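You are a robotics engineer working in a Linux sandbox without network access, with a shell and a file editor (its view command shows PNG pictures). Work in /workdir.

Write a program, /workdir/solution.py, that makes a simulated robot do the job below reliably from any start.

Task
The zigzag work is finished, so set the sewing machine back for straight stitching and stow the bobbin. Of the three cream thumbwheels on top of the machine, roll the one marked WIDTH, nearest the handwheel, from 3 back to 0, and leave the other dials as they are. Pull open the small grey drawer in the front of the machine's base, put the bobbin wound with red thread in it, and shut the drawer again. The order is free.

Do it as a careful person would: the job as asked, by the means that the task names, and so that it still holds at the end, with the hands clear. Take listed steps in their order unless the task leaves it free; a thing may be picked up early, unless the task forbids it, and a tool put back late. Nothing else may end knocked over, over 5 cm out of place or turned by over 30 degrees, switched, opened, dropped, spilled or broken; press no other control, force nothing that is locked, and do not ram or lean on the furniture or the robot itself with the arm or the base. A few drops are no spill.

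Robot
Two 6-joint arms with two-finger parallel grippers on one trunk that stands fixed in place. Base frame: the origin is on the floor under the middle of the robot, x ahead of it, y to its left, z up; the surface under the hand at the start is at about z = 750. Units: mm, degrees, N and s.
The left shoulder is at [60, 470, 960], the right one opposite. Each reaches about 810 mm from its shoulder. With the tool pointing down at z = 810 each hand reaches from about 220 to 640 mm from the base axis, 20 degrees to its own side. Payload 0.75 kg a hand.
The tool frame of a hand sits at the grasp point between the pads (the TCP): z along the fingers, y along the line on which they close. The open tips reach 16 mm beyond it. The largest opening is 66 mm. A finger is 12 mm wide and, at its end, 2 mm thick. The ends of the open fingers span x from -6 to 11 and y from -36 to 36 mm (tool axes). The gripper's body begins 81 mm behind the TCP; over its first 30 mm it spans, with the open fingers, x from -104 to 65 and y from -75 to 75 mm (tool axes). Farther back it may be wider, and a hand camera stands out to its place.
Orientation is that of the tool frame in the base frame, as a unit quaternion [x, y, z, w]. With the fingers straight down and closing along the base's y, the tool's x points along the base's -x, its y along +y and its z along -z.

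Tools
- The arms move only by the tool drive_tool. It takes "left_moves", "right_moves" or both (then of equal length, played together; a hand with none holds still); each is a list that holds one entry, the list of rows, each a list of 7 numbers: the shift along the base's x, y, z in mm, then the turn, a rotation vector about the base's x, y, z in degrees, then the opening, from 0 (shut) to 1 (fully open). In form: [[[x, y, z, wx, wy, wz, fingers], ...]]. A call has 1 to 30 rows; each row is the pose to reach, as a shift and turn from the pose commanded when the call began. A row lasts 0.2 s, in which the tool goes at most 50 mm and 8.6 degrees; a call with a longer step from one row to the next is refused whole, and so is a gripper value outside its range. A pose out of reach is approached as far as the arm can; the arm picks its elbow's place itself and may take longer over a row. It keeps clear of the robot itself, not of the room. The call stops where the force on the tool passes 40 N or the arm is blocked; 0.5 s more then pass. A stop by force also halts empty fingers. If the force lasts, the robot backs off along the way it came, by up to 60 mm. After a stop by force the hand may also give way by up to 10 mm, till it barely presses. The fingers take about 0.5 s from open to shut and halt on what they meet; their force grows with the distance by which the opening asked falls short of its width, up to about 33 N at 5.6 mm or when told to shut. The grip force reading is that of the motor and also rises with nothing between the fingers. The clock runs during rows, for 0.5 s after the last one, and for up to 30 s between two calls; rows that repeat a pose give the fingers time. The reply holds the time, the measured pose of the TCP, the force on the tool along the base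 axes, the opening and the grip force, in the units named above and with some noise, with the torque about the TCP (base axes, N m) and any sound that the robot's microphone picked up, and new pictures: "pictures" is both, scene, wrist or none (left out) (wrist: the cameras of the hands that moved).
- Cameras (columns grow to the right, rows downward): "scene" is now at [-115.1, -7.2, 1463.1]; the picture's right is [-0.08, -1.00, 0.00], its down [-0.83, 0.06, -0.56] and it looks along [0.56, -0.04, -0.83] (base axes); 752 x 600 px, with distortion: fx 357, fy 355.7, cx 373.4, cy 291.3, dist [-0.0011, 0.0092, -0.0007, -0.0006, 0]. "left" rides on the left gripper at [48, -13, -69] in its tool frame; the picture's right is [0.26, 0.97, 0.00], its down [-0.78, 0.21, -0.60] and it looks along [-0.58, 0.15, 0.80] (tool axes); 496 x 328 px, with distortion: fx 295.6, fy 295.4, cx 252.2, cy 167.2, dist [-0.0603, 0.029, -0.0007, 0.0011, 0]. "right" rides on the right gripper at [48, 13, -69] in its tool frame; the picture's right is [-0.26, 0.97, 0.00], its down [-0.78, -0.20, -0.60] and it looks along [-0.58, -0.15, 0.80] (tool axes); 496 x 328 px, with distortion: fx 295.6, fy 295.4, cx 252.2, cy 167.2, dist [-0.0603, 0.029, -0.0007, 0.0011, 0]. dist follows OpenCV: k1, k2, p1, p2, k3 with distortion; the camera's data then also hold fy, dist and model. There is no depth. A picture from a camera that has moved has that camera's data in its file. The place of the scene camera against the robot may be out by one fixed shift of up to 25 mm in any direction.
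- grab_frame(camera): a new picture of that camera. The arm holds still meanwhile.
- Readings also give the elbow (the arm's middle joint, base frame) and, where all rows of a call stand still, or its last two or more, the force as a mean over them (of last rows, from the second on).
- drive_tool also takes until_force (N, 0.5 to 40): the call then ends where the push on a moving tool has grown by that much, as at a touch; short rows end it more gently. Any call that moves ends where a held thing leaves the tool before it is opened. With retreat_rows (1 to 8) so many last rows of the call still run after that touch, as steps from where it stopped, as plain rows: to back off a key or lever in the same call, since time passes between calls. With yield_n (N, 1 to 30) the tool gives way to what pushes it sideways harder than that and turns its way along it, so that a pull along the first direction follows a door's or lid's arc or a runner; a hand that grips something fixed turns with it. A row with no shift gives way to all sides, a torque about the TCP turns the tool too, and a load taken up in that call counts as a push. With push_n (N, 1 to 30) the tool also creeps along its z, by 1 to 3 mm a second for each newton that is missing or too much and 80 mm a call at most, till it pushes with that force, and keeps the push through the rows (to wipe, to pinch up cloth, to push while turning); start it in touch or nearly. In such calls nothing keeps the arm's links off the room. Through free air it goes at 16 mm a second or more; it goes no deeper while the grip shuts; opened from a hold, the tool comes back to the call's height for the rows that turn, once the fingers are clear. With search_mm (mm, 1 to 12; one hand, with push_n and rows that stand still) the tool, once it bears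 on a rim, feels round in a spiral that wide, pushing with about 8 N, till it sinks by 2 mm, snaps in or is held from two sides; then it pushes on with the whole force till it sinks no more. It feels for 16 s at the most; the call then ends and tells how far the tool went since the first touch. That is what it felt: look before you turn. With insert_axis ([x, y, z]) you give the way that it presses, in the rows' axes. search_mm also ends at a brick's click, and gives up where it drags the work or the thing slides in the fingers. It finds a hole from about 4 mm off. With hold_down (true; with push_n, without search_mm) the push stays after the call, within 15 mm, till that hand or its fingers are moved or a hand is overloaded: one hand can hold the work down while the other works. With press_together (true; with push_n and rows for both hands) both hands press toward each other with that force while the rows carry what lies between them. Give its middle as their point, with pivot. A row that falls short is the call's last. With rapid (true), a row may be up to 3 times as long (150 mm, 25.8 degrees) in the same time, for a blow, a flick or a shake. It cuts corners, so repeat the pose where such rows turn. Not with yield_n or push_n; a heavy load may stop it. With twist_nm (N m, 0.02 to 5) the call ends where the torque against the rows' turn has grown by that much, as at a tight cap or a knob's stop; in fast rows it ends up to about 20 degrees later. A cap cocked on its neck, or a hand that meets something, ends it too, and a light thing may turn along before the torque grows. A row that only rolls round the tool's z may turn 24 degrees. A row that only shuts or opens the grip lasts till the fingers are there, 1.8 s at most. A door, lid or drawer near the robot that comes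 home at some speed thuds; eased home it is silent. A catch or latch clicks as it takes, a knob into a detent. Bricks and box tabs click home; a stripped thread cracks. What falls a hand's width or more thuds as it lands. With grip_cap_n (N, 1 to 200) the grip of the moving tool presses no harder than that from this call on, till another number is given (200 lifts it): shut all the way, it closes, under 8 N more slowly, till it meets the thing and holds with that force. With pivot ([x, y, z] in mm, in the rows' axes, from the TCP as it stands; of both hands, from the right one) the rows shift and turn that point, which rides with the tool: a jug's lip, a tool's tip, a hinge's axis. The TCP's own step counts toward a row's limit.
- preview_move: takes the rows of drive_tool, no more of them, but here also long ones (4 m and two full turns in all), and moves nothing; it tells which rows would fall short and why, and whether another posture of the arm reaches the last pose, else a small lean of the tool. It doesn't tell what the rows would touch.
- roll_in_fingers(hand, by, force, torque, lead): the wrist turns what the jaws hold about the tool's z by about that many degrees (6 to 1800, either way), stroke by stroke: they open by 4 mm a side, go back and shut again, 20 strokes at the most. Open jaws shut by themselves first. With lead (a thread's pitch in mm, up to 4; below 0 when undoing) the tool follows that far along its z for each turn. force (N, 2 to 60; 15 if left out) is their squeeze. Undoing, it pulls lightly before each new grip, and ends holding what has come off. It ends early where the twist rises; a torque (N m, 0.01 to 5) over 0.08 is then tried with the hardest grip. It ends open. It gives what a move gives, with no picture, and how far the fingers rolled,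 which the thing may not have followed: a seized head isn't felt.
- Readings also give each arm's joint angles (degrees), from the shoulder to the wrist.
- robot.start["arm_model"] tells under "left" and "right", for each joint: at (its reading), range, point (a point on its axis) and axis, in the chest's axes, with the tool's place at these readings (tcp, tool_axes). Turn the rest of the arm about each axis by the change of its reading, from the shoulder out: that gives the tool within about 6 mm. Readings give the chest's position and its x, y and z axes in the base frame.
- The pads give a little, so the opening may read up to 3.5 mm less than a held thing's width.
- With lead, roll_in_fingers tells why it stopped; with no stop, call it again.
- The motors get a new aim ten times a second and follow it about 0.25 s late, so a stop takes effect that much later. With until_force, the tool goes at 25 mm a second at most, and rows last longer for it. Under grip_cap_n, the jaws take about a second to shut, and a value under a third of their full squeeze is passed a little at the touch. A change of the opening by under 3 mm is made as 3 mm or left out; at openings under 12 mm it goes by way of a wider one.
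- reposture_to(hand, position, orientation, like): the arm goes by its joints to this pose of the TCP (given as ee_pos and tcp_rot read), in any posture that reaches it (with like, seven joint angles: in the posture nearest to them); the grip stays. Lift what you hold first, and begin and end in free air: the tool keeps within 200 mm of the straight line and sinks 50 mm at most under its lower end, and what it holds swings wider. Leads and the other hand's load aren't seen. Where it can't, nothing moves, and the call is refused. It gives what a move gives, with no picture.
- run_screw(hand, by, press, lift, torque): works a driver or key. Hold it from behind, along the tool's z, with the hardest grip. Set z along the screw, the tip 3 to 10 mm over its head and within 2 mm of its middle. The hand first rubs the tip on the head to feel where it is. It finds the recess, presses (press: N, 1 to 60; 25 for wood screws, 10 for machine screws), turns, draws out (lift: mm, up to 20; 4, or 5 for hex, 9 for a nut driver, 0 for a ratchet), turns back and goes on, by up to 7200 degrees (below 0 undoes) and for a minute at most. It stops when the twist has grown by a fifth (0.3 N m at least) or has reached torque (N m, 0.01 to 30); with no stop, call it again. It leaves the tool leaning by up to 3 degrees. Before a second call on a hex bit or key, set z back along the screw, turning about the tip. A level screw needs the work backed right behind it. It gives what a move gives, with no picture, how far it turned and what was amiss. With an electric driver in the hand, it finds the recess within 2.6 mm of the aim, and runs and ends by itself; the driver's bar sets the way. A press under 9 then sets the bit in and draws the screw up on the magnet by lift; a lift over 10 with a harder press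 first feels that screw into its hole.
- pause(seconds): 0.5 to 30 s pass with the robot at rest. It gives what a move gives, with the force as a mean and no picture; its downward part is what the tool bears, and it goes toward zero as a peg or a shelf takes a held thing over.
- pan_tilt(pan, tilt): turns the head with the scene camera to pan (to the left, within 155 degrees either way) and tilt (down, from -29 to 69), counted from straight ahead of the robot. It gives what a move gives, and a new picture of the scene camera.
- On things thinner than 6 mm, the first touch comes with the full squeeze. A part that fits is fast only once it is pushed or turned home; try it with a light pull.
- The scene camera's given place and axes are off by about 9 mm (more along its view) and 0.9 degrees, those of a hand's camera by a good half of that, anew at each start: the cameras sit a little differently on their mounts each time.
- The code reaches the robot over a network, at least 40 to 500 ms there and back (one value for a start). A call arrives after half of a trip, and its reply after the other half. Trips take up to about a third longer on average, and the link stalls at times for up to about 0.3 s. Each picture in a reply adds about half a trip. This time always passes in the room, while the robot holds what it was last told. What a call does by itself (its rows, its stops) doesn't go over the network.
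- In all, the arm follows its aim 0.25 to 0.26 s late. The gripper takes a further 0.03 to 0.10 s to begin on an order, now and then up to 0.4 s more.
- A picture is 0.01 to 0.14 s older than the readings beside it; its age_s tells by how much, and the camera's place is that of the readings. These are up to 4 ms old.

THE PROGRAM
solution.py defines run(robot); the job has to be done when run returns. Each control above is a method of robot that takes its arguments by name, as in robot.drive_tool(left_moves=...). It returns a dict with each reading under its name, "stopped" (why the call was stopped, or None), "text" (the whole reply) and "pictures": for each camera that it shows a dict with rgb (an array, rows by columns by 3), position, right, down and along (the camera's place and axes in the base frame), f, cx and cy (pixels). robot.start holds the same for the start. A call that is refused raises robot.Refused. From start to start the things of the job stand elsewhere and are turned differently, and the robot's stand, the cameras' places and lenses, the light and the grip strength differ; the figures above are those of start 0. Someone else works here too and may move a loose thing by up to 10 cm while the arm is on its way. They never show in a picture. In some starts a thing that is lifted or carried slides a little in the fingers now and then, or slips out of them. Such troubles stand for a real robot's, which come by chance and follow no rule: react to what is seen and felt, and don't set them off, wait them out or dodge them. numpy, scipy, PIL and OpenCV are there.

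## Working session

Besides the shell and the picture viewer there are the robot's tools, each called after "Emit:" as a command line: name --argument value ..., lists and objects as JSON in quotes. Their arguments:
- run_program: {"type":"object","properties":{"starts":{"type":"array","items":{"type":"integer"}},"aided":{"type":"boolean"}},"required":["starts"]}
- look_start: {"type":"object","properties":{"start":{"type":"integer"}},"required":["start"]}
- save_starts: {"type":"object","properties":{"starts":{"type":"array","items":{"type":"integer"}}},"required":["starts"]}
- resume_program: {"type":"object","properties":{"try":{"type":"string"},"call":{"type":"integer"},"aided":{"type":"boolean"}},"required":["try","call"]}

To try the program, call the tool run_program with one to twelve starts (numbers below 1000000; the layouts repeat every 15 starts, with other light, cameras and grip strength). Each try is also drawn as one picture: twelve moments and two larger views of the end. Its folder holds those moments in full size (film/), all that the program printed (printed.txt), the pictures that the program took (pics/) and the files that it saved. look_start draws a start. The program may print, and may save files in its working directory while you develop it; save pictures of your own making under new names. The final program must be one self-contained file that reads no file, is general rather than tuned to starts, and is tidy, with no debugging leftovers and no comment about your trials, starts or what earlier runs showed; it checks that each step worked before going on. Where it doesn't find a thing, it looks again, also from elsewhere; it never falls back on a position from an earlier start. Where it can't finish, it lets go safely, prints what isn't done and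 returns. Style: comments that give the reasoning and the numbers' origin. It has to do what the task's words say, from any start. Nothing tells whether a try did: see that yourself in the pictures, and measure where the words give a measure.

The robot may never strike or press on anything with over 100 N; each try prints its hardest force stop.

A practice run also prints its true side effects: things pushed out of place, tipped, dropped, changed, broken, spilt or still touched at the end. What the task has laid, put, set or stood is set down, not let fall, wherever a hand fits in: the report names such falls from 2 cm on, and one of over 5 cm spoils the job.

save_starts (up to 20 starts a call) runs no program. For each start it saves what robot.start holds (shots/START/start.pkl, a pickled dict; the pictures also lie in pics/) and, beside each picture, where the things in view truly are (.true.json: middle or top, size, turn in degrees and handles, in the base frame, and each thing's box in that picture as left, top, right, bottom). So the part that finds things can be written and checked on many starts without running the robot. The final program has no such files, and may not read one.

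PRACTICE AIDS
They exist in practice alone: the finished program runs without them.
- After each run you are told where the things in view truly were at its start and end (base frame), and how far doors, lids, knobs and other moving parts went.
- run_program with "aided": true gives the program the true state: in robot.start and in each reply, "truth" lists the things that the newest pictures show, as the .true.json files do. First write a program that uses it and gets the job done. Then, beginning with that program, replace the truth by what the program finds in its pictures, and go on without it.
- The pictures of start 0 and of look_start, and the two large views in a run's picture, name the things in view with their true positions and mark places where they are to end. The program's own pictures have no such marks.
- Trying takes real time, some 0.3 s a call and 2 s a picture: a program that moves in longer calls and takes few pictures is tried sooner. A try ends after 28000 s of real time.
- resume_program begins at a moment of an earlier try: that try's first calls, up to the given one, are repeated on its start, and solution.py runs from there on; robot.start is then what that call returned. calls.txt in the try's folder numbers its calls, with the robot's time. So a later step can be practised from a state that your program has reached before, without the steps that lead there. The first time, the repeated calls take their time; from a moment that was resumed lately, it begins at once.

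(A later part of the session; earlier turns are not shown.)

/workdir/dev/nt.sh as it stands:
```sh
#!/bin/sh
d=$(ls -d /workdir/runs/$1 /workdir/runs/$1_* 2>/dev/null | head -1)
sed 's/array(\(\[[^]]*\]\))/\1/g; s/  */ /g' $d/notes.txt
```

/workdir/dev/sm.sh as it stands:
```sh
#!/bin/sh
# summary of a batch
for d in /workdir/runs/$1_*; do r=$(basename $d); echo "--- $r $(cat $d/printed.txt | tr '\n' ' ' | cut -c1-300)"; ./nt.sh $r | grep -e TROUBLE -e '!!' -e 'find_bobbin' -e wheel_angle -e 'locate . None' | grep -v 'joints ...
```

Emit:
run_program --starts '[6,7,9,10,11,12,13,15,17,18,20,23]' --aided true

```text
start 6: the program ran to its end; ended at 191 s after 92 calls; force stops 0; side effects: none; picture: runs/016_start6/film.png
truly, at the start (base frame, mm): stitch width dial middle [459.0, -93.0, 1020.0], turned to 43.8 degrees (shut 0.0, open 88.0); accessory drawer middle [466.0, 25.0, 778.0], slid to 0.0 (shut 0.0, open 95.0); bobbin middle [465.0, 388.0, 756.0], turned -131.0 degrees; handwheel middle [504.0, -203.0, 987.0], turned to -0.0 degrees (shut 0.0, open 360.0); sewing pedal middle [449.0, -400.0, 787.0], turned to -0.0 degrees (shut 0.0, open 12.0); winder spindle middle [494.0, -112.0, 1054.0], turned to 0.0 degrees (shut 0.0, open 360.0); thread tension dial middle [458.0, 105.0, 1020.0], turned to 41.1 degrees (shut 0.0, open 110.0); foot control middle [450.0, -400.0, 763.0], turned -90.0 degrees; stitch length dial middle [431.0, -90.0, 984.0], turned to 100.0 degrees (shut 0.0, open 200.0); felt pen middle [289.0, 650.0, 756.0], turned -90.0 degrees; pen cap middle [228.0, 650.0, 757.0], turned -90.0 degrees; power switch middle [485.0, -196.0, 855.0], slid to -0.0 (shut 0.0, open 9.0)
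truly, at the end (base frame, mm): stitch width dial middle [459.0, -92.0, 1020.0], turned to 0.0 degrees (shut 0.0, open 88.0); accessory drawer middle [466.0, 25.0, 778.0], slid to 0.0 (shut 0.0, open 95.0); handwheel middle [504.0, -202.0, 987.0], turned to -0.0 degrees (shut 0.0, open 360.0); sewing pedal middle [449.0, -400.0, 787.0], turned to -0.0 degrees (shut 0.0, open 12.0); thread tension dial middle [458.0, 105.0, 1020.0], turned to 41.1 degrees (shut 0.0, open 110.0); winder spindle middle [494.0, -112.0, 1054.0], turned to 0.0 degrees (shut 0.0, open 360.0); foot control middle [450.0, -400.0, 763.0], turned -90.0 degrees; stitch length dial middle [431.0, -90.0, 984.0], turned to 100.0 degrees (shut 0.0, open 200.0); felt pen middle [289.0, 650.0, 756.0], turned -90.0 degrees; pen cap middle [228.0, 650.0, 757.0], turned -90.0 degrees
truly, parts that move: stitch width dial turns from 0 (shut) to 88 (open) degrees: 43.8 at the start, 0 to 43.8 on the way, 0 at the end; accessory drawer slides from 0 (shut) to 95 (open) mm: 0 at the start, 0 to 86.6 on the way, 0 at the end; handwheel turns from 0 (shut) to 360 (open) degrees: -0 at the start, -0 to -0 on the way, -0 at the end; sewing pedal turns from 0 (shut) to 12 (open) degrees: -0 at the start, -0 to -0 on the way, -0 at the end; winder spindle turns from 0 (shut) to 360 (open) degrees: 0 at the start, 0 to 0 on the way, 0 at the end; thread tension dial turns from 0 (shut) to 110 (open) degrees: 41.1 at the start, 41.1 to 41.1 on the way, 41.1 at the end; stitch length dial turns from 0 (shut) to 200 (open) degrees: 100 at the start, 100 to 100 on the way, 100 at the end; power switch slides from 0 (shut) to 9 (open) mm: -0 at the start, -0 to -0 on the way, -0 at the end

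start 7: the program ran to its end; ended at 196 s after 93 calls; force stops 0; side effects: none; picture: runs/016_start7/film.png
truly, at the start (base frame, mm): stitch width dial middle [409.0, -93.0, 1020.0], turned to 43.8 degrees (shut 0.0, open 88.0); accessory drawer middle [416.0, 25.0, 778.0], slid to 0.0 (shut 0.0, open 95.0); bobbin middle [405.0, 396.0, 756.0], turned 180.0 degrees; thread take-up lever middle [391.0, 151.0, 1022.0], slid to 0.0 (shut 0.0, open 34.0); thread tension dial middle [408.0, 105.0, 1020.0], turned to 41.1 degrees (shut 0.0, open 110.0); needle position dial middle [408.0, 18.0, 1020.0], turned to 24.0 degrees (shut 0.0, open 48.0); spool cap middle [478.0, -2.0, 1042.0], turned -91.0 degrees; carrying handle middle [491.0, 8.0, 1040.0], turned to -0.0 degrees (shut 0.0, open 90.0); spool pin middle [478.0, -23.0, 1042.0], turned to -0.0 degrees (shut 0.0, open 80.0); thread spool middle [478.0, -34.0, 1041.0], turned -180.0 degrees; stitch length dial middle [381.0, -90.0, 984.0], turned to 100.0 degrees (shut 0.0, open 200.0); handwheel middle [454.0, -203.0, 987.0], turned to -0.0 degrees (shut 0.0, open 360.0); winder spindle middle [444.0, -112.0, 1054.0], turned to 0.0 degrees (shut 0.0, open 360.0); reverse lever middle [382.0, -73.0, 910.0], slid to -0.0 (shut 0.0, open 20.0); sewing pedal middle [399.0, -400.0, 787.0], turned to -0.0 degrees (shut 0.0, open 12.0); sewing machine middle [450.0, 0.0, 902.0], turned -90.0 degrees
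truly, at the end (base frame, mm): stitch width dial middle [409.0, -92.0, 1020.0], turned to 0.0 degrees (shut 0.0, open 88.0); accessory drawer middle [416.0, 25.0, 778.0], slid to 0.0 (shut 0.0, open 95.0); handwheel middle [454.0, -202.0, 987.0], turned to -0.0 degrees (shut 0.0, open 360.0); sewing pedal middle [399.0, -400.0, 787.0], turned to -0.0 degrees (shut 0.0, open 12.0); winder spindle middle [444.0, -112.0, 1054.0], turned to 0.0 degrees (shut 0.0, open 360.0); thread tension dial middle [408.0, 105.0, 1020.0], turned to 41.1 degrees (shut 0.0, open 110.0); foot control middle [400.0, -400.0, 763.0], turned -90.0 degrees; stitch length dial middle [381.0, -90.0, 984.0], turned to 100.0 degrees (shut 0.0, open 200.0); power switch middle [435.0, -196.0, 855.0], slid to -0.0 (shut 0.0, open 9.0); stitch selector dial middle [381.0, -121.0, 904.0], turned to 60.0 degrees (shut 0.0, open 180.0); felt pen middle [239.0, 650.0, 756.0], turned -90.0 degrees
truly, parts that move: stitch width dial turns from 0 (shut) to 88 (open) degrees: 43.8 at the start, 0 to 43.8 on the way, 0 at the end; accessory drawer slides from 0 (shut) to 95 (open) mm: 0 at the start, 0 to 84 on the way, 0 at the end; thread take-up lever slides from 0 (shut) to 34 (open) mm: 0 at the start, 0 to 0.1 on the way, 0.1 at the end; thread tension dial turns from 0 (shut) to 110 (open) degrees: 41.1 at the start, 41.1 to 41.1 on the way, 41.1 at the end; needle position dial turns from 0 (shut) to 48 (open) degrees: 24 at the start, 24 to 24 on the way, 24 at the end; carrying handle turns from 0 (shut) to 90 (open) degrees: -0 at the start, -0 to -0 on the way, -0 at the end; spool pin turns from 0 (shut) to 80 (open) degrees: -0 at the start, -0 to -0 on the way, -0 at the end; stitch length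 dial turns from 0 (shut) to 200 (open) degrees: 100 at the start, 100 to 100 on the way, 100 at the end

start 9: the program ran to its end; ended at 210 s after 91 calls; force stops 0; side effects: none; picture: runs/016_start9/film.png
truly, at the start (base frame, mm): stitch width dial middle [459.0, -93.0, 1020.0], turned to 43.8 degrees (shut 0.0, open 88.0); accessory drawer middle [466.0, 25.0, 778.0], slid to 0.0 (shut 0.0, open 95.0); bobbin middle [464.0, 364.0, 756.0], turned -95.0 degrees; handwheel middle [504.0, -203.0, 987.0], turned to -0.0 degrees (shut 0.0, open 360.0); sewing pedal middle [449.0, -400.0, 787.0], turned to -0.0 degrees (shut 0.0, open 12.0); thread tension dial middle [458.0, 105.0, 1020.0], turned to 41.1 degrees (shut 0.0, open 110.0); winder spindle middle [494.0, -112.0, 1054.0], turned to 0.0 degrees (shut 0.0, open 360.0); foot control middle [450.0, -400.0, 763.0], turned -90.0 degrees; stitch length dial middle [431.0, -90.0, 984.0], turned to 100.0 degrees (shut 0.0, open 200.0); felt pen middle [289.0, 650.0, 756.0], turned -90.0 degrees; pen cap middle [228.0, 650.0, 757.0], turned -90.0 degrees
truly, at the end (base frame, mm): stitch width dial middle [459.0, -93.0, 1020.0], turned to 0.7 degrees (shut 0.0, open 88.0); accessory drawer middle [466.0, 25.0, 778.0], slid to -0.0 (shut 0.0, open 95.0); handwheel middle [505.0, -203.0, 987.0], turned to 0.0 degrees (shut 0.0, open 360.0); sewing pedal middle [449.0, -400.0, 787.0], turned to -0.0 degrees (shut 0.0, open 12.0); thread tension dial middle [458.0, 105.0, 1020.0], turned to 41.1 degrees (shut 0.0, open 110.0); winder spindle middle [494.0, -112.0, 1054.0], turned to 0.0 degrees (shut 0.0, open 360.0); foot control middle [450.0, -400.0, 763.0], turned -90.0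 degrees; felt pen middle [289.0, 650.0, 756.0], turned -90.0 degrees; stitch length dial middle [431.0, -90.0, 984.0], turned to 100.0 degrees (shut 0.0, open 200.0); pen cap middle [228.0, 650.0, 757.0], turned -90.0 degrees
truly, parts that move: stitch width dial turns from 0 (shut) to 88 (open) degrees: 43.8 at the start, 0 to 43.8 on the way, 0.7 at the end; accessory drawer slides from 0 (shut) to 95 (open) mm: 0 at the start, 0 to 84.7 on the way, -0 at the end; handwheel turns from 0 (shut) to 360 (open) degrees: -0 at the start, -0 to -0 on the way, 0 at the end; sewing pedal turns from 0 (shut) to 12 (open) degrees: -0 at the start, -0 to -0 on the way, -0 at the end; thread tension dial turns from 0 (shut) to 110 (open) degrees: 41.1 at the start, 41.1 to 41.1 on the way, 41.1 at the end; winder spindle turns from 0 (shut) to 360 (open) degrees: 0 at the start, 0 to 0 on the way, 0 at the end; stitch length dial turns from 0 (shut) to 200 (open) degrees: 100 at the start, 100 to 100 on the way, 100 at the end; needle position dial turns from 0 (shut) to 48 (open) degrees: 24 at the start, 24 to 24 on the way, 24 at the end

start 10: the program ran to its end; ended at 192 s after 96 calls; force stops 0; side effects: none; picture: runs/016_start10/film.png
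truly, at the start (base frame, mm): stitch width dial middle [459.0, -93.0, 1020.0], turned to 43.8 degrees (shut 0.0, open 88.0); accessory drawer middle [466.0, 25.0, 778.0], slid to 0.0 (shut 0.0, open 95.0); bobbin middle [450.0, 307.0, 756.0], turned 165.0 degrees; handwheel middle [504.0, -203.0, 987.0], turned to -0.0 degrees (shut 0.0, open 360.0); sewing pedal middle [449.0, -400.0, 787.0], turned to -0.0 degrees (shut 0.0, open 12.0); winder spindle middle [494.0, -112.0, 1054.0], turned to 0.0 degrees (shut 0.0, open 360.0); thread tension dial middle [458.0, 105.0, 1020.0], turned to 41.1 degrees (shut 0.0, open 110.0); foot control middle [450.0, -400.0, 763.0], turned -90.0 degrees; stitch length dial middle [431.0, -90.0, 984.0], turned to 100.0 degrees (shut 0.0, open 200.0); felt pen middle [289.0, 650.0, 756.0], turned -90.0 degrees; pen cap middle [228.0, 650.0, 757.0], turned -90.0 degrees; power switch middle [485.0, -196.0, 855.0], slid to -0.0 (shut 0.0, open 9.0)
truly, at the end (base frame, mm): stitch width dial middle [459.0, -92.0, 1020.0], turned to 0.3 degrees (shut 0.0, open 88.0); accessory drawer middle [466.0, 25.0, 778.0], slid to 0.0 (shut 0.0, open 95.0); handwheel middle [504.0, -202.0, 987.0], turned to -0.0 degrees (shut 0.0, open 360.0); sewing pedal middle [449.0, -400.0, 787.0], turned to -0.0 degrees (shut 0.0, open 12.0); thread tension dial middle [458.0, 105.0, 1020.0], turned to 41.1 degrees (shut 0.0, open 110.0); winder spindle middle [494.0, -112.0, 1054.0], turned to 0.0 degrees (shut 0.0, open 360.0); foot control middle [450.0, -400.0, 763.0], turned -90.0 degrees; stitch length dial middle [431.0, -90.0, 984.0], turned to 100.0 degrees (shut 0.0, open 200.0); felt pen middle [289.0, 650.0, 756.0], turned -90.0 degrees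; pen cap middle [228.0, 650.0, 757.0], turned -90.0 degrees
truly, parts that move: stitch width dial turns from 0 (shut) to 88 (open) degrees: 43.8 at the start, 0 to 43.8 on the way, 0.3 at the end; accessory drawer slides from 0 (shut) to 95 (open) mm: 0 at the start, 0 to 84.2 on the way, 0 at the end; handwheel turns from 0 (shut) to 360 (open) degrees: -0 at the start, -0 to -0 on the way, -0 at the end; sewing pedal turns from 0 (shut) to 12 (open) degrees: -0 at the start, -0 to -0 on the way, -0 at the end; winder spindle turns from 0 (shut) to 360 (open) degrees: 0 at the start, 0 to 0 on the way, 0 at the end; thread tension dial turns from 0 (shut) to 110 (open) degrees: 41.1 at the start, 41.1 to 41.1 on the way, 41.1 at the end; stitch length dial turns from 0 (shut) to 200 (open) degrees: 100 at the start, 100 to 100 on the way, 100 at the end; power switch slides from 0 (shut) to 9 (open) mm: -0 at the start, -0 to -0 on the way, -0 at the end

start 11: the program ran to its end; ended at 204 s after 96 calls; force stops 0; side effects: none; picture: runs/016_start11/film.png
truly, at the start (base frame, mm): stitch width dial middle [459.0, -93.0, 1020.0], turned to 43.8 degrees (shut 0.0, open 88.0); accessory drawer middle [466.0, 25.0, 778.0], slid to 0.0 (shut 0.0, open 95.0); bobbin middle [466.0, 289.0, 756.0], turned -120.0 degrees; handwheel middle [504.0, -203.0, 987.0], turned to -0.0 degrees (shut 0.0, open 360.0); sewing pedal middle [449.0, -400.0, 787.0], turned to -0.0 degrees (shut 0.0, open 12.0); winder spindle middle [494.0, -112.0, 1054.0], turned to 0.0 degrees (shut 0.0, open 360.0); thread tension dial middle [458.0, 105.0, 1020.0], turned to 41.1 degrees (shut 0.0, open 110.0); foot control middle [450.0, -400.0, 763.0],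 turned -90.0 degrees; stitch length dial middle [431.0, -90.0, 984.0], turned to 100.0 degrees (shut 0.0, open 200.0); felt pen middle [289.0, 650.0, 756.0], turned -90.0 degrees; pen cap middle [228.0, 650.0, 757.0], turned -90.0 degrees
truly, at the end (base frame, mm): stitch width dial middle [459.0, -93.0, 1020.0], turned to 1.4 degrees (shut 0.0, open 88.0); accessory drawer middle [466.0, 25.0, 778.0], slid to 0.0 (shut 0.0, open 95.0); handwheel middle [505.0, -203.0, 987.0], turned to -0.0 degrees (shut 0.0, open 360.0); sewing pedal middle [449.0, -400.0, 787.0], turned to -0.0 degrees (shut 0.0, open 12.0); winder spindle middle [494.0, -112.0, 1054.0], turned to 0.0 degrees (shut 0.0, open 360.0); thread tension dial middle [458.0, 105.0, 1020.0], turned to 41.1 degrees (shut 0.0, open 110.0); foot control middle [450.0, -400.0, 763.0], turned -90.0 degrees; stitch length dial middle [431.0, -90.0, 984.0], turned to 100.0 degrees (shut 0.0, open 200.0); felt pen middle [289.0, 650.0, 756.0], turned -90.0 degrees; pen cap middle [228.0, 650.0, 757.0], turned -90.0 degrees
truly, parts that move: stitch width dial turns from 0 (shut) to 88 (open) degrees: 43.8 at the start, 0 to 43.8 on the way, 1.4 at the end; accessory drawer slides from 0 (shut) to 95 (open) mm: 0 at the start, 0 to 88 on the way, 0 at the end; handwheel turns from 0 (shut) to 360 (open) degrees: -0 at the start, -0 to -0 on the way, -0 at the end; sewing pedal turns from 0 (shut) to 12 (open) degrees: -0 at the start, -0 to -0 on the way, -0 at the end; winder spindle turns from 0 (shut) to 360 (open) degrees: 0 at the start, 0 to 0 on the way, 0 at the end; thread tension dial turns from 0 (shut) to 110 (open) degrees: 41.1 at the start, 41.1 to 41.1 on the way, 41.1 at the end; stitch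 length dial turns from 0 (shut) to 200 (open) degrees: 100 at the start, 100 to 100 on the way, 100 at the end; needle position dial turns from 0 (shut) to 48 (open) degrees: 24 at the start, 24 to 24 on the way, 24 at the end

start 12: the program ran to its end; ended at 191 s after 91 calls; force stops 0; side effects: none; picture: runs/016_start12/film.png
truly, at the start (base frame, mm): stitch width dial middle [409.0, -93.0, 1020.0], turned to 43.8 degrees (shut 0.0, open 88.0); accessory drawer middle [416.0, 25.0, 778.0], slid to 0.0 (shut 0.0, open 95.0); bobbin middle [405.0, 356.0, 756.0], turned 93.0 degrees; handwheel middle [454.0, -203.0, 987.0], turned to -0.0 degrees (shut 0.0, open 360.0); sewing pedal middle [399.0, -400.0, 787.0], turned to -0.0 degrees (shut 0.0, open 12.0); winder spindle middle [444.0, -112.0, 1054.0], turned to 0.0 degrees (shut 0.0, open 360.0); thread tension dial middle [408.0, 105.0, 1020.0], turned to 41.1 degrees (shut 0.0, open 110.0); foot control middle [400.0, -400.0, 763.0], turned -90.0 degrees; stitch length dial middle [381.0, -90.0, 984.0], turned to 100.0 degrees (shut 0.0, open 200.0); stitch selector dial middle [381.0, -121.0, 904.0], turned to 60.0 degrees (shut 0.0, open 180.0); felt pen middle [239.0, 650.0, 756.0], turned -90.0 degrees
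truly, at the end (base frame, mm): stitch width dial middle [409.0, -92.0, 1020.0], turned to 0.7 degrees (shut 0.0, open 88.0); accessory drawer middle [416.0, 25.0, 778.0], slid to -0.0 (shut 0.0, open 95.0); handwheel middle [454.0, -202.0, 987.0], turned to 0.0 degrees (shut 0.0, open 360.0); sewing pedal middle [399.0, -400.0, 787.0], turned to -0.0 degrees (shut 0.0, open 12.0); winder spindle middle [444.0, -112.0, 1054.0], turned to 0.0 degrees (shut 0.0, open 360.0); thread tension dial middle [408.0, 105.0, 1020.0], turned to 41.1 degrees (shut 0.0, open 110.0); foot control middle [400.0, -400.0, 763.0], turned -90.0 degrees; stitch length dial middle [381.0, -90.0, 984.0], turned to 100.0 degrees (shut 0.0, open 200.0); power switch middle [435.0, -196.0, 855.0], slid to -0.0 (shut 0.0, open 9.0); stitch selector dial middle [381.0, -121.0, 904.0], turned to 60.0 degrees (shut 0.0, open 180.0); felt pen middle [239.0, 650.0, 756.0], turned -90.0 degrees
truly, parts that move: stitch width dial turns from 0 (shut) to 88 (open) degrees: 43.8 at the start, 0 to 43.8 on the way, 0.7 at the end; accessory drawer slides from 0 (shut) to 95 (open) mm: 0 at the start, 0 to 90.6 on the way, -0 at the end; handwheel turns from 0 (shut) to 360 (open) degrees: -0 at the start, -0 to -0 on the way, 0 at the end; sewing pedal turns from 0 (shut) to 12 (open) degrees: -0 at the start, -0 to -0 on the way, -0 at the end; winder spindle turns from 0 (shut) to 360 (open) degrees: 0 at the start, 0 to 0 on the way, 0 at the end; thread tension dial turns from 0 (shut) to 110 (open) degrees: 41.1 at the start, 41.1 to 41.1 on the way, 41.1 at the end; stitch length dial turns from 0 (shut) to 200 (open) degrees: 100 at the start, 100 to 100 on the way, 100 at the end; stitch selector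 dial turns from 0 (shut) to 180 (open) degrees: 60 at the start, 60 to 60 on the way, 60 at the end

start 13: the program ran to its end; ended at 209 s after 89 calls; force stops 0; side effects: none; picture: runs/016_start13/film.png
truly, at the start (base frame, mm): stitch width dial middle [459.0, -93.0, 1020.0], turned to 43.8 degrees (shut 0.0, open 88.0); accessory drawer middle [466.0, 25.0, 778.0], slid to 0.0 (shut 0.0, open 95.0); bobbin middle [437.0, 276.0, 756.0], turned 109.0 degrees; handwheel middle [504.0, -203.0, 987.0], turned to -0.0 degrees (shut 0.0, open 360.0); sewing pedal middle [449.0, -400.0, 787.0], turned to -0.0 degrees (shut 0.0, open 12.0); thread tension dial middle [458.0, 105.0, 1020.0], turned to 41.1 degrees (shut 0.0, open 110.0); winder spindle middle [494.0, -112.0, 1054.0], turned to 0.0 degrees (shut 0.0, open 360.0); foot control middle [450.0, -400.0, 763.0], turned -90.0 degrees; felt pen middle [289.0, 650.0, 756.0], turned -90.0 degrees; stitch length dial middle [431.0, -90.0, 984.0], turned to 100.0 degrees (shut 0.0, open 200.0); pen cap middle [228.0, 650.0, 757.0], turned -90.0 degrees
truly, at the end (base frame, mm): stitch width dial middle [459.0, -92.0, 1020.0], turned to 0.1 degrees (shut 0.0, open 88.0); accessory drawer middle [466.0, 25.0, 778.0], slid to 0.0 (shut 0.0, open 95.0); handwheel middle [504.0, -202.0, 987.0], turned to 0.0 degrees (shut 0.0, open 360.0); sewing pedal middle [449.0, -400.0, 787.0], turned to -0.0 degrees (shut 0.0, open 12.0); thread tension dial middle [458.0, 105.0, 1020.0], turned to 41.1 degrees (shut 0.0, open 110.0); winder spindle middle [494.0, -112.0, 1054.0], turned to 0.0 degrees (shut 0.0, open 360.0); foot control middle [450.0, -400.0, 763.0], turned -90.0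 degrees; felt pen middle [289.0, 650.0, 756.0], turned -90.0 degrees; stitch length dial middle [431.0, -90.0, 984.0], turned to 100.0 degrees (shut 0.0, open 200.0); pen cap middle [228.0, 650.0, 757.0], turned -90.0 degrees
truly, parts that move: stitch width dial turns from 0 (shut) to 88 (open) degrees: 43.8 at the start, 0 to 43.8 on the way, 0.1 at the end; accessory drawer slides from 0 (shut) to 95 (open) mm: 0 at the start, 0 to 85.1 on the way, 0 at the end; handwheel turns from 0 (shut) to 360 (open) degrees: -0 at the start, -0 to -0 on the way, 0 at the end; sewing pedal turns from 0 (shut) to 12 (open) degrees: -0 at the start, -0 to -0 on the way, -0 at the end; thread tension dial turns from 0 (shut) to 110 (open) degrees: 41.1 at the start, 41.1 to 41.1 on the way, 41.1 at the end; winder spindle turns from 0 (shut) to 360 (open) degrees: 0 at the start, 0 to 0 on the way, 0 at the end; stitch length dial turns from 0 (shut) to 200 (open) degrees: 100 at the start, 100 to 100 on the way, 100 at the end; needle position dial turns from 0 (shut) to 48 (open) degrees: 24 at the start, 24 to 24 on the way, 24 at the end

start 15: the program ran to its end; ended at 191 s after 91 calls; force stops 0; side effects: none; picture: runs/016_start15/film.png
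truly, at the start (base frame, mm): stitch width dial middle [409.0, -93.0, 1020.0], turned to 43.8 degrees (shut 0.0, open 88.0); accessory drawer middle [416.0, 25.0, 778.0], slid to 0.0 (shut 0.0, open 95.0); bobbin middle [399.0, 322.0, 756.0], turned 144.0 degrees; handwheel middle [454.0, -203.0, 987.0], turned to -0.0 degrees (shut 0.0, open 360.0); sewing pedal middle [399.0, -400.0, 787.0], turned to -0.0 degrees (shut 0.0, open 12.0); winder spindle middle [444.0, -112.0, 1054.0], turned to 0.0 degrees (shut 0.0, open 360.0); thread tension dial middle [408.0, 105.0, 1020.0], turned to 41.1 degrees (shut 0.0, open 110.0); foot control middle [400.0, -400.0, 763.0], turned -90.0 degrees; stitch length dial middle [381.0, -90.0, 984.0], turned to 100.0 degrees (shut 0.0, open 200.0); power switch middle [435.0, -196.0, 855.0], slid to -0.0 (shut 0.0, open 9.0); stitch selector dial middle [381.0, -121.0, 904.0], turned to 60.0 degrees (shut 0.0, open 180.0); felt pen middle [239.0, 650.0, 756.0], turned -90.0 degrees
truly, at the end (base frame, mm): stitch width dial middle [409.0, -92.0, 1020.0], turned to -0.0 degrees (shut 0.0, open 88.0); accessory drawer middle [416.0, 25.0, 778.0], slid to 0.0 (shut 0.0, open 95.0); handwheel middle [454.0, -202.0, 987.0], turned to 0.0 degrees (shut 0.0, open 360.0); sewing pedal middle [399.0, -400.0, 787.0], turned to -0.0 degrees (shut 0.0, open 12.0); winder spindle middle [444.0, -112.0, 1054.0], turned to -0.0 degrees (shut 0.0, open 360.0); thread tension dial middle [408.0, 105.0, 1020.0], turned to 41.1 degrees (shut 0.0, open 110.0); foot control middle [400.0, -400.0, 763.0], turned -90.0 degrees; stitch length dial middle [381.0, -90.0, 984.0], turned to 100.0 degrees (shut 0.0, open 200.0); power switch middle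 [435.0, -195.0, 855.0], slid to -0.0 (shut 0.0, open 9.0); stitch selector dial middle [381.0, -121.0, 904.0], turned to 60.0 degrees (shut 0.0, open 180.0); felt pen middle [239.0, 650.0, 756.0], turned -90.0 degrees
truly, parts that move: stitch width dial turns from 0 (shut) to 88 (open) degrees: 43.8 at the start, 0 to 43.8 on the way, -0 at the end; accessory drawer slides from 0 (shut) to 95 (open) mm: 0 at the start, 0 to 87.5 on the way, 0 at the end; handwheel turns from 0 (shut) to 360 (open) degrees: -0 at the start, -0 to -0 on the way, 0 at the end; sewing pedal turns from 0 (shut) to 12 (open) degrees: -0 at the start, -0 to -0 on the way, -0 at the end; winder spindle turns from 0 (shut) to 360 (open) degrees: 0 at the start, 0 to 0 on the way, -0 at the end; thread tension dial turns from 0 (shut) to 110 (open) degrees: 41.1 at the start, 41.1 to 41.1 on the way, 41.1 at the end; stitch length dial turns from 0 (shut) to 200 (open) degrees: 100 at the start, 100 to 100 on the way, 100 at the end; power switch slides from 0 (shut) to 9 (open) mm: -0 at the start, -0 to -0 on the way, -0 at the end

start 17: the program ran to its end; ended at 210 s after 105 calls; force stops 0; side effects: none; picture: runs/016_start17/film.png
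truly, at the start (base frame, mm): stitch width dial middle [459.0, -93.0, 1020.0], turned to 43.8 degrees (shut 0.0, open 88.0); accessory drawer middle [466.0, 25.0, 778.0], slid to 0.0 (shut 0.0, open 95.0); bobbin middle [468.0, 368.0, 756.0], turned -63.0 degrees; thread take-up lever middle [441.0, 151.0, 1022.0], slid to 0.0 (shut 0.0, open 34.0); thread tension dial middle [458.0, 105.0, 1020.0], turned to 41.1 degrees (shut 0.0, open 110.0); needle position dial middle [458.0, 18.0, 1020.0], turned to 24.0 degrees (shut 0.0, open 48.0); spool cap middle [528.0, -2.0, 1042.0], turned -91.0 degrees; carrying handle middle [541.0, 8.0, 1040.0], turned to -0.0 degrees (shut 0.0, open 90.0); spool pin middle [528.0, -23.0, 1042.0], turned to -0.0 degrees (shut 0.0, open 80.0); thread spool middle [528.0, -34.0, 1041.0], turned -180.0 degrees; stitch length dial middle [431.0, -90.0, 984.0], turned to 100.0 degrees (shut 0.0, open 200.0); winder spindle middle [494.0, -112.0, 1054.0], turned to 0.0 degrees (shut 0.0, open 360.0); handwheel middle [504.0, -203.0, 987.0], turned to -0.0 degrees (shut 0.0, open 360.0); presser foot middle [500.0, 141.0, 855.0], slid to 8.0 (shut 0.0, open 9.0); reverse lever middle [432.0, -73.0, 910.0], slid to -0.0 (shut 0.0, open 20.0); bobbin cover middle [440.0, 141.0, 822.0], slid to 0.0 (shut 0.0, open 32.0)
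truly, at the end (base frame, mm): stitch width dial middle [461.0, -91.0, 1020.0], turned to -0.0 degrees (shut 0.0, open 88.0); accessory drawer middle [468.0, 26.0, 778.0], slid to 0.0 (shut 0.0, open 95.0); handwheel middle [508.0, -201.0, 987.0], turned to 0.0 degrees (shut 0.0, open 360.0); sewing pedal middle [449.0, -400.0, 787.0], turned to -0.0 degrees (shut 0.0, open 12.0); winder spindle middle [496.0, -111.0, 1054.0], turned to -0.0 degrees (shut 0.0, open 360.0); thread tension dial middle [460.0, 106.0, 1020.0], turned to 41.1 degrees (shut 0.0, open 110.0); foot control middle [450.0, -400.0, 763.0], turned -90.0 degrees; felt pen middle [289.0, 650.0, 756.0], turned -90.0 degrees; stitch length dial middle [434.0, -89.0, 984.0], turned to 100.0 degrees (shut 0.0, open 200.0); pen cap middle [228.0, 650.0, 757.0], turned -90.0 degrees
truly, parts that move: stitch width dial turns from 0 (shut) to 88 (open) degrees: 43.8 at the start, 0 to 43.8 on the way, -0 at the end; accessory drawer slides from 0 (shut) to 95 (open) mm: 0 at the start, 0 to 90.9 on the way, 0 at the end; thread take-up lever slides from 0 (shut) to 34 (open) mm: 0 at the start, 0 to 0.1 on the way, 0.1 at the end; thread tension dial turns from 0 (shut) to 110 (open) degrees: 41.1 at the start, 41.1 to 41.1 on the way, 41.1 at the end; needle position dial turns from 0 (shut) to 48 (open) degrees: 24 at the start, 24 to 24 on the way, 24 at the end; carrying handle turns from 0 (shut) to 90 (open) degrees: -0 at the start, -0 to -0 on the way, -0 at the end; spool pin turns from 0 (shut) to 80 (open) degrees: -0 at the start, -0 to -0 on the way, -0 at the end; stitch length dial turns from 0 (shut) to 200 (open) degrees: 100 at the start, 100 to 100 on the way, 100 at the end

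start 18: the program ran to its end; ended at 233 s after 97 calls; force stops 0; side effects: none; picture: runs/016_start18/film.png
truly, at the start (base frame, mm): stitch width dial middle [409.0, -93.0, 1020.0], turned to 43.8 degrees (shut 0.0, open 88.0); accessory drawer middle [416.0, 25.0, 778.0], slid to 0.0 (shut 0.0, open 95.0); bobbin middle [415.0, 309.0, 756.0], turned -125.0 degrees; thread take-up lever middle [391.0, 151.0, 1022.0], slid to 0.0 (shut 0.0, open 34.0); thread tension dial middle [408.0, 105.0, 1020.0], turned to 41.1 degrees (shut 0.0, open 110.0); needle position dial middle [408.0, 18.0, 1020.0], turned to 24.0 degrees (shut 0.0, open 48.0); spool cap middle [478.0, -2.0, 1042.0], turned -91.0 degrees; carrying handle middle [491.0, 8.0, 1040.0], turned to -0.0 degrees (shut 0.0, open 90.0); spool pin middle [478.0, -23.0, 1042.0], turned to -0.0 degrees (shut 0.0, open 80.0); thread spool middle [478.0, -34.0, 1041.0], turned -180.0 degrees; stitch length dial middle [381.0, -90.0, 984.0], turned to 100.0 degrees (shut 0.0, open 200.0); winder spindle middle [444.0, -112.0, 1054.0], turned to 0.0 degrees (shut 0.0, open 360.0); handwheel middle [454.0, -203.0, 987.0], turned to -0.0 degrees (shut 0.0, open 360.0); reverse lever middle [382.0, -73.0, 910.0], slid to -0.0 (shut 0.0, open 20.0); sewing pedal middle [399.0, -400.0, 787.0], turned to -0.0 degrees (shut 0.0, open 12.0); sewing machine middle [450.0, 0.0, 902.0], turned -90.0 degrees
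truly, at the end (base frame, mm): stitch width dial middle [409.0, -92.0, 1020.0], turned to -0.0 degrees (shut 0.0, open 88.0); accessory drawer middle [416.0, 25.0, 778.0], slid to 0.0 (shut 0.0, open 95.0); handwheel middle [454.0, -202.0, 987.0], turned to 0.0 degrees (shut 0.0, open 360.0); sewing pedal middle [399.0, -400.0, 787.0], turned to -0.0 degrees (shut 0.0, open 12.0); winder spindle middle [444.0, -112.0, 1054.0], turned to 0.0 degrees (shut 0.0, open 360.0); thread tension dial middle [408.0, 105.0, 1020.0], turned to 41.1 degrees (shut 0.0, open 110.0); foot control middle [400.0, -400.0, 763.0], turned -90.0 degrees; stitch length dial middle [381.0, -90.0, 984.0], turned to 100.0 degrees (shut 0.0, open 200.0); power switch middle [435.0, -196.0, 855.0], slid to -0.0 (shut 0.0, open 9.0); stitch selector dial middle [381.0, -121.0, 904.0], turned to 60.0 degrees (shut 0.0, open 180.0); felt pen middle [239.0, 650.0, 756.0], turned -90.0 degrees
truly, parts that move: stitch width dial turns from 0 (shut) to 88 (open) degrees: 43.8 at the start, -0 to 43.8 on the way, -0 at the end; accessory drawer slides from 0 (shut) to 95 (open) mm: 0 at the start, 0 to 88.8 on the way, 0 at the end; thread take-up lever slides from 0 (shut) to 34 (open) mm: 0 at the start, 0 to 0.1 on the way, 0.1 at the end; thread tension dial turns from 0 (shut) to 110 (open) degrees: 41.1 at the start, 41.1 to 41.1 on the way, 41.1 at the end; needle position dial turns from 0 (shut) to 48 (open) degrees: 24 at the start, 24 to 24 on the way, 24 at the end; carrying handle turns from 0 (shut) to 90 (open) degrees: -0 at the start, -0 to -0 on the way, -0 at the end; spool pin turns from 0 (shut) to 80 (open) degrees: -0 at the start, -0 to -0 on the way, -0 at the end; stitch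 length dial turns from 0 (shut) to 200 (open) degrees: 100 at the start, 100 to 100 on the way, 100 at the end

start 20: the program ran to its end; ended at 190 s after 93 calls; force stops 0; side effects: none; picture: runs/016_start20/film.png
truly, at the start (base frame, mm): stitch width dial middle [459.0, -93.0, 1020.0], turned to 43.8 degrees (shut 0.0, open 88.0); accessory drawer middle [466.0, 25.0, 778.0], slid to 0.0 (shut 0.0, open 95.0); bobbin middle [469.0, 392.0, 756.0], turned 59.0 degrees; handwheel middle [504.0, -203.0, 987.0], turned to -0.0 degrees (shut 0.0, open 360.0); sewing pedal middle [449.0, -400.0, 787.0], turned to -0.0 degrees (shut 0.0, open 12.0); winder spindle middle [494.0, -112.0, 1054.0], turned to 0.0 degrees (shut 0.0, open 360.0); thread tension dial middle [458.0, 105.0, 1020.0], turned to 41.1 degrees (shut 0.0, open 110.0); foot control middle [450.0, -400.0, 763.0], turned -90.0 degrees; stitch length dial middle [431.0, -90.0, 984.0], turned to 100.0 degrees (shut 0.0, open 200.0); felt pen middle [289.0, 650.0, 756.0], turned -90.0 degrees; pen cap middle [228.0, 650.0, 757.0], turned -90.0 degrees; stitch selector dial middle [431.0, -121.0, 904.0], turned to 60.0 degrees (shut 0.0, open 180.0)
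truly, at the end (base frame, mm): stitch width dial middle [459.0, -92.0, 1020.0], turned to -0.0 degrees (shut 0.0, open 88.0); accessory drawer middle [466.0, 25.0, 778.0], slid to 0.0 (shut 0.0, open 95.0); handwheel middle [505.0, -203.0, 987.0], turned to 0.0 degrees (shut 0.0, open 360.0); sewing pedal middle [449.0, -400.0, 787.0], turned to -0.0 degrees (shut 0.0, open 12.0); winder spindle middle [494.0, -112.0, 1054.0], turned to 0.0 degrees (shut 0.0, open 360.0); thread tension dial middle [458.0, 105.0, 1020.0], turned to 41.1 degrees (shut 0.0, open 110.0); foot control middle [450.0, -400.0, 763.0], turned -90.0 degrees; stitch length dial middle [431.0, -90.0, 984.0], turned to 100.0 degrees (shut 0.0, open 200.0); felt pen middle [289.0, 650.0, 756.0], turned -90.0 degrees; power switch middle [486.0, -196.0, 855.0], slid to -0.0 (shut 0.0, open 9.0)
truly, parts that move: stitch width dial turns from 0 (shut) to 88 (open) degrees: 43.8 at the start, -0 to 43.8 on the way, -0 at the end; accessory drawer slides from 0 (shut) to 95 (open) mm: 0 at the start, 0 to 89.9 on the way, 0 at the end; handwheel turns from 0 (shut) to 360 (open) degrees: -0 at the start, -0 to -0 on the way, 0 at the end; sewing pedal turns from 0 (shut) to 12 (open) degrees: -0 at the start, -0 to -0 on the way, -0 at the end; winder spindle turns from 0 (shut) to 360 (open) degrees: 0 at the start, 0 to 0 on the way, 0 at the end; thread tension dial turns from 0 (shut) to 110 (open) degrees: 41.1 at the start, 41.1 to 41.1 on the way, 41.1 at the end; stitch length dial turns from 0 (shut) to 200 (open) degrees: 100 at the start, 100 to 100 on the way, 100 at the end; stitch selector dial turns from 0 (shut) to 180 (open) degrees: 60 at the start, 60 to 60 on the way, 60 at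 the end

start 23: the program ran to its end; ended at 284 s after 107 calls; force stops 0; side effects: none; picture: runs/016_start23/film.png
truly, at the start (base frame, mm): stitch width dial middle [458.0, -193.0, 1020.0], turned to 43.8 degrees (shut 0.0, open 88.0); accessory drawer middle [466.0, -75.0, 778.0], slid to 0.0 (shut 0.0, open 95.0); bobbin middle [453.0, 279.0, 756.0], turned -11.0 degrees; winder spindle middle [493.0, -212.0, 1054.0], turned to 0.0 degrees (shut 0.0, open 360.0); bobbin winder middle [493.0, -212.0, 1045.0], slid to 0.0 (shut 0.0, open 7.0); stitch length dial middle [431.0, -190.0, 984.0], turned to 100.0 degrees (shut 0.0, open 200.0); needle position dial middle [458.0, -82.0, 1020.0], turned to 24.0 degrees (shut 0.0, open 48.0); thread spool middle [528.0, -134.0, 1041.0], turned -180.0 degrees; spool pin middle [528.0, -123.0, 1042.0], turned to -0.0 degrees (shut 0.0, open 80.0); spool cap middle [528.0, -103.0, 1042.0], turned -91.0 degrees; handwheel middle [504.0, -303.0, 987.0], turned to -0.0 degrees (shut 0.0, open 360.0); carrying handle middle [541.0, -93.0, 1040.0], turned to -0.0 degrees (shut 0.0, open 90.0); reverse lever middle [432.0, -173.0, 910.0], slid to -0.0 (shut 0.0, open 20.0); thread tension dial middle [458.0, 5.0, 1020.0], turned to 41.1 degrees (shut 0.0, open 110.0); stitch selector dial middle [431.0, -221.0, 904.0], turned to 60.0 degrees (shut 0.0, open 180.0); sewing machine middle [500.0, -100.0, 902.0], turned -90.0 degrees
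truly, at the end (base frame, mm): stitch width dial middle [459.0, -193.0, 1020.0], turned to -0.0 degrees (shut 0.0, open 88.0); accessory drawer middle [466.0, -76.0, 778.0], slid to 0.0 (shut 0.0, open 95.0); bobbin middle [479.0, -98.0, 776.0], turned -11.0 degrees; handwheel middle [505.0, -303.0, 987.0], turned to -0.0 degrees (shut 0.0, open 360.0); stitch length dial middle [431.0, -191.0, 984.0], turned to 100.0 degrees (shut 0.0, open 200.0); stitch selector dial middle [431.0, -222.0, 904.0], turned to 60.0 degrees (shut 0.0, open 180.0); sewing pedal middle [449.0, -500.0, 787.0], turned to -0.0 degrees (shut 0.0, open 12.0); reverse lever middle [432.0, -174.0, 910.0], slid to -0.0 (shut 0.0, open 20.0); felt pen middle [289.0, 550.0, 756.0], turned -90.0 degrees; thread spool middle [528.0, -134.0, 1041.0], turned -180.0 degrees; foot control middle [450.0, -500.0, 763.0], turned -90.0 degrees; pen cap middle [228.0, 550.0, 757.0], turned -90.0 degrees; spool pin middle [528.0, -123.0, 1042.0], turned to -0.0 degrees (shut 0.0, open 80.0); needle position dial middle [458.0, -82.0, 1020.0], turned to 24.0 degrees (shut 0.0, open 48.0); spool cap middle [528.0, -103.0, 1042.0], turned -80.0 degrees
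truly, parts that move: stitch width dial turns from 0 (shut) to 88 (open) degrees: 43.8 at the start, 0 to 43.8 on the way, -0 at the end; accessory drawer slides from 0 (shut) to 95 (open) mm: 0 at the start, 0 to 87.8 on the way, 0 at the end; winder spindle turns from 0 (shut) to 360 (open) degrees: 0 at the start, 0 to 0 on the way, 0 at the end; bobbin winder slides from 0 (shut) to 7 (open) mm: 0 at the start, 0 to 0 on the way, 0 at the end; stitch length dial turns from 0 (shut) to 200 (open) degrees: 100 at the start, 100 to 100 on the way, 100 at the end; needle position dial turns from 0 (shut) to 48 (open) degrees: 24 at the start, 24 to 24 on the way, 24 at the end; spool pin turns from 0 (shut) to 80 (open) degrees: -0 at the start, -0 to -0 on the way, -0 at the end; handwheel turns from 0 (shut) to 360 (open) degrees: -0 at the start, -0 to -0 on the way, -0 at the end
```

```bash
cd /workdir/dev; ./sm.sh 016 | grep -v -e "wheel_angle 1[456]" | sed 's/dial=[-0-9.]* awer/awer/' | cut -c1-150; python3 cl.py 016 6 | grep -v -e "right .* finger machine" -e "finger drawer .* \[ *-\(9\|10\|1[789]\|2[01]\)"
```

```text
--- 016_start10 
 20 wheel_angle 0.25 awer=0.0 bob=[450.0, 307.0, 756.0] t0
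 24 find_bobbin [-47.2 308.3 0. ] head score 0.33 awer=0.0 bob=[450.0, 307.0, 756.0] t0
 50 find_bobbin [-41. 310.8 0. ] hand True) score 0.33 awer=84.2 bob=[450.0, 307.0, 756.0] t0
 76 find_bobbin [66.9 -7.4 0. ] drawer score 1.02 awer=84.2 bob=[391.0, 11.0, 776.0] t0
--- 016_start11 
 18 wheel_angle 1.0 awer=0.0 bob=[466.0, 289.0, 756.0] t0
 22 find_bobbin [-33.7 288.3 0. ] head score 0.17 awer=0.0 bob=[466.0, 289.0, 756.0] t0
 48 find_bobbin [-38.7 282.1 0. ] hand True) score 0.40 awer=88.0 bob=[466.0, 289.0, 756.0] t0
 74 find_bobbin [59. 5.4 0. ] drawer score 0.90 awer=88.0 bob=[389.0, 20.0, 776.0] t0
--- 016_start12 
 17 wheel_angle 1.0 awer=0.0 bob=[405.0, 356.0, 756.0] t0
 21 find_bobbin [-43.3 356.4 0. ] head score 0.35 awer=0.0 bob=[405.0, 356.0, 756.0] t0
 47 find_bobbin [-39.6 343.9 0. ] hand True) score 0.37 awer=90.6 bob=[405.0, 356.0, 756.0] t0
 72 find_bobbin [62.3 9.2 0. ] drawer score 0.94 awer=90.6 bob=[337.0, 20.0, 776.0] t0
 83 !! ['heard: thud'] None
--- 016_start13 
 17 wheel_angle 0.0 awer=0.0 bob=[437.0, 276.0, 756.0] t0
 21 find_bobbin [-59.3 275.6 0. ] head score 0.19 awer=0.0 bob=[437.0, 276.0, 756.0] t0
 44 find_bobbin [-59.8 274.1 0. ] hand True) score 0.41 awer=85.1 bob=[437.0, 276.0, 756.0] t0
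 69 find_bobbin [62.1 2.2 0. ] drawer score 0.99 awer=85.1 bob=[392.0, 19.0, 776.0] t0
--- 016_start15 
 17 wheel_angle 0.0 awer=0.0 bob=[399.0, 322.0, 756.0] t0
 21 find_bobbin [-50.9 321.4 0. ] head score 0.33 awer=0.0 bob=[399.0, 322.0, 756.0] t0
 47 find_bobbin [-48.4 319.7 0. ] hand True) score 0.34 awer=87.5 bob=[399.0, 322.0, 756.0] t0
 72 find_bobbin [63.8 2.1 0. ] drawer score 0.88 awer=87.5 bob=[339.0, 19.0, 776.0] t0
--- 016_start17 
 21 wheel_angle 2.0 awer=0.0 bob=[468.0, 368.0, 756.0] t0
 31 wheel_angle 0.5 awer=0.0 bob=[468.0, 368.0, 756.0] t0
 35 find_bobbin [-29.1 366.1 0. ] head score 0.32 awer=0.0 bob=[468.0, 368.0, 756.0] t0
 60 find_bobbin [-30.1 356.6 0. ] hand True) score 0.37 awer=90.9 bob=[468.0, 368.0, 756.0] t0
 84 find_bobbin [61.9 2.5 0. ] drawer score 0.90 awer=90.9 bob=[387.0, 22.0, 776.0] t0
--- 016_start18 
 21 wheel_angle 0.5 awer=0.0 bob=[415.0, 309.0, 756.0] t0
 25 find_bobbin [-34.7 308.3 0. ] head score 0.39 awer=0.0 bob=[415.0, 309.0, 756.0] t0
 50 find_bobbin [-36. 305.8 0. ] hand True) score 0.29 awer=88.8 bob=[415.0, 309.0, 756.0] t0
 76 find_bobbin [64.8 4.2 0. ] drawer score 1.10 awer=88.8 bob=[339.0, 21.0, 776.0] t0
--- 016_start20 
 16 wheel_angle 0.25 awer=0.0 bob=[469.0, 392.0, 756.0] t0
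 20 find_bobbin [-29.7 393.3 0. ] head score 0.38 awer=0.0 bob=[469.0, 392.0, 756.0] t0
 45 find_bobbin [-33.1 390. 0. ] hand True) score 0.38 awer=89.9 bob=[469.0, 392.0, 756.0] t0
 72 find_bobbin [62.6 4.2 0. ] drawer score 1.09 awer=89.9 bob=[390.0, 18.0, 776.0] t0
--- 016_start23 
 18 wheel_angle 0.25 awer=0.0 bob=[453.0, 279.0, 756.0] t0
 22 find_bobbin [-45.2 377.9 0. ] head score 0.25 awer=0.0 bob=[453.0, 279.0, 756.0] t0
 53 find_bobbin [-37.4 377.2 0. ] hand True) score 0.32 awer=87.8 bob=[453.0, 279.0, 756.0] t0
 83 find_bobbin [ 66.3 -26.8 0. ] drawer score 0.90 awer=87.8 bob=[391.0, -98.0, 776.0] t0
--- 016_start6 
 16 wheel_angle -0.25 awer=0.0 bob=[465.0, 388.0, 756.0] t0
 20 find_bobbin [-32.2 388.3 0. ] head score 0.37 awer=0.0 bob=[465.0, 388.0, 756.0] t0
 45 find_bobbin [-34.7 384.6 0. ] hand True) score 0.37 awer=86.6 bob=[465.0, 388.0, 756.0] t0
 69 find_bobbin [61.8 6.2 0. ] drawer score 0.88 awer=86.6 bob=[390.0, 21.0, 776.0] t0
--- 016_start7 
 19 wheel_angle 0.75 awer=0.0 bob=[405.0, 396.0, 756.0] t0
 23 find_bobbin [-44.1 394.5 0. ] head score 0.26 awer=0.0 bob=[405.0, 396.0, 756.0] t0
 47 find_bobbin [-42.6 400. 0. ] hand True) score 0.30 awer=84.0 bob=[405.0, 396.0, 756.0] t0
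 72 find_bobbin [62.7 -3.6 0. ] drawer score 0.95 awer=84.0 bob=[340.0, 15.0, 776.0] t0
 85 !! ['heard: thud'] None
--- 016_start9 
 17 wheel_angle 0.5 awer=0.0 bob=[464.0, 364.0, 756.0] t0
 21 find_bobbin [-36.2 366.2 0. ] head score 0.33 awer=0.0 bob=[464.0, 364.0, 756.0] t0
 45 find_bobbin [-39.2 357.9 0. ] hand True) score 0.38 awer=84.7 bob=[464.0, 364.0, 756.0] t0
 71 find_bobbin [60.2 6.8 0. ] drawer score 1.19 awer=84.7 bob=[392.0, 21.0, 776.0] t0
016_start10
016_start11
016_start12
016_start13
016_start15
016_start17
016_start18
016_start20
016_start23
016_start6
016_start7
016_start9
```

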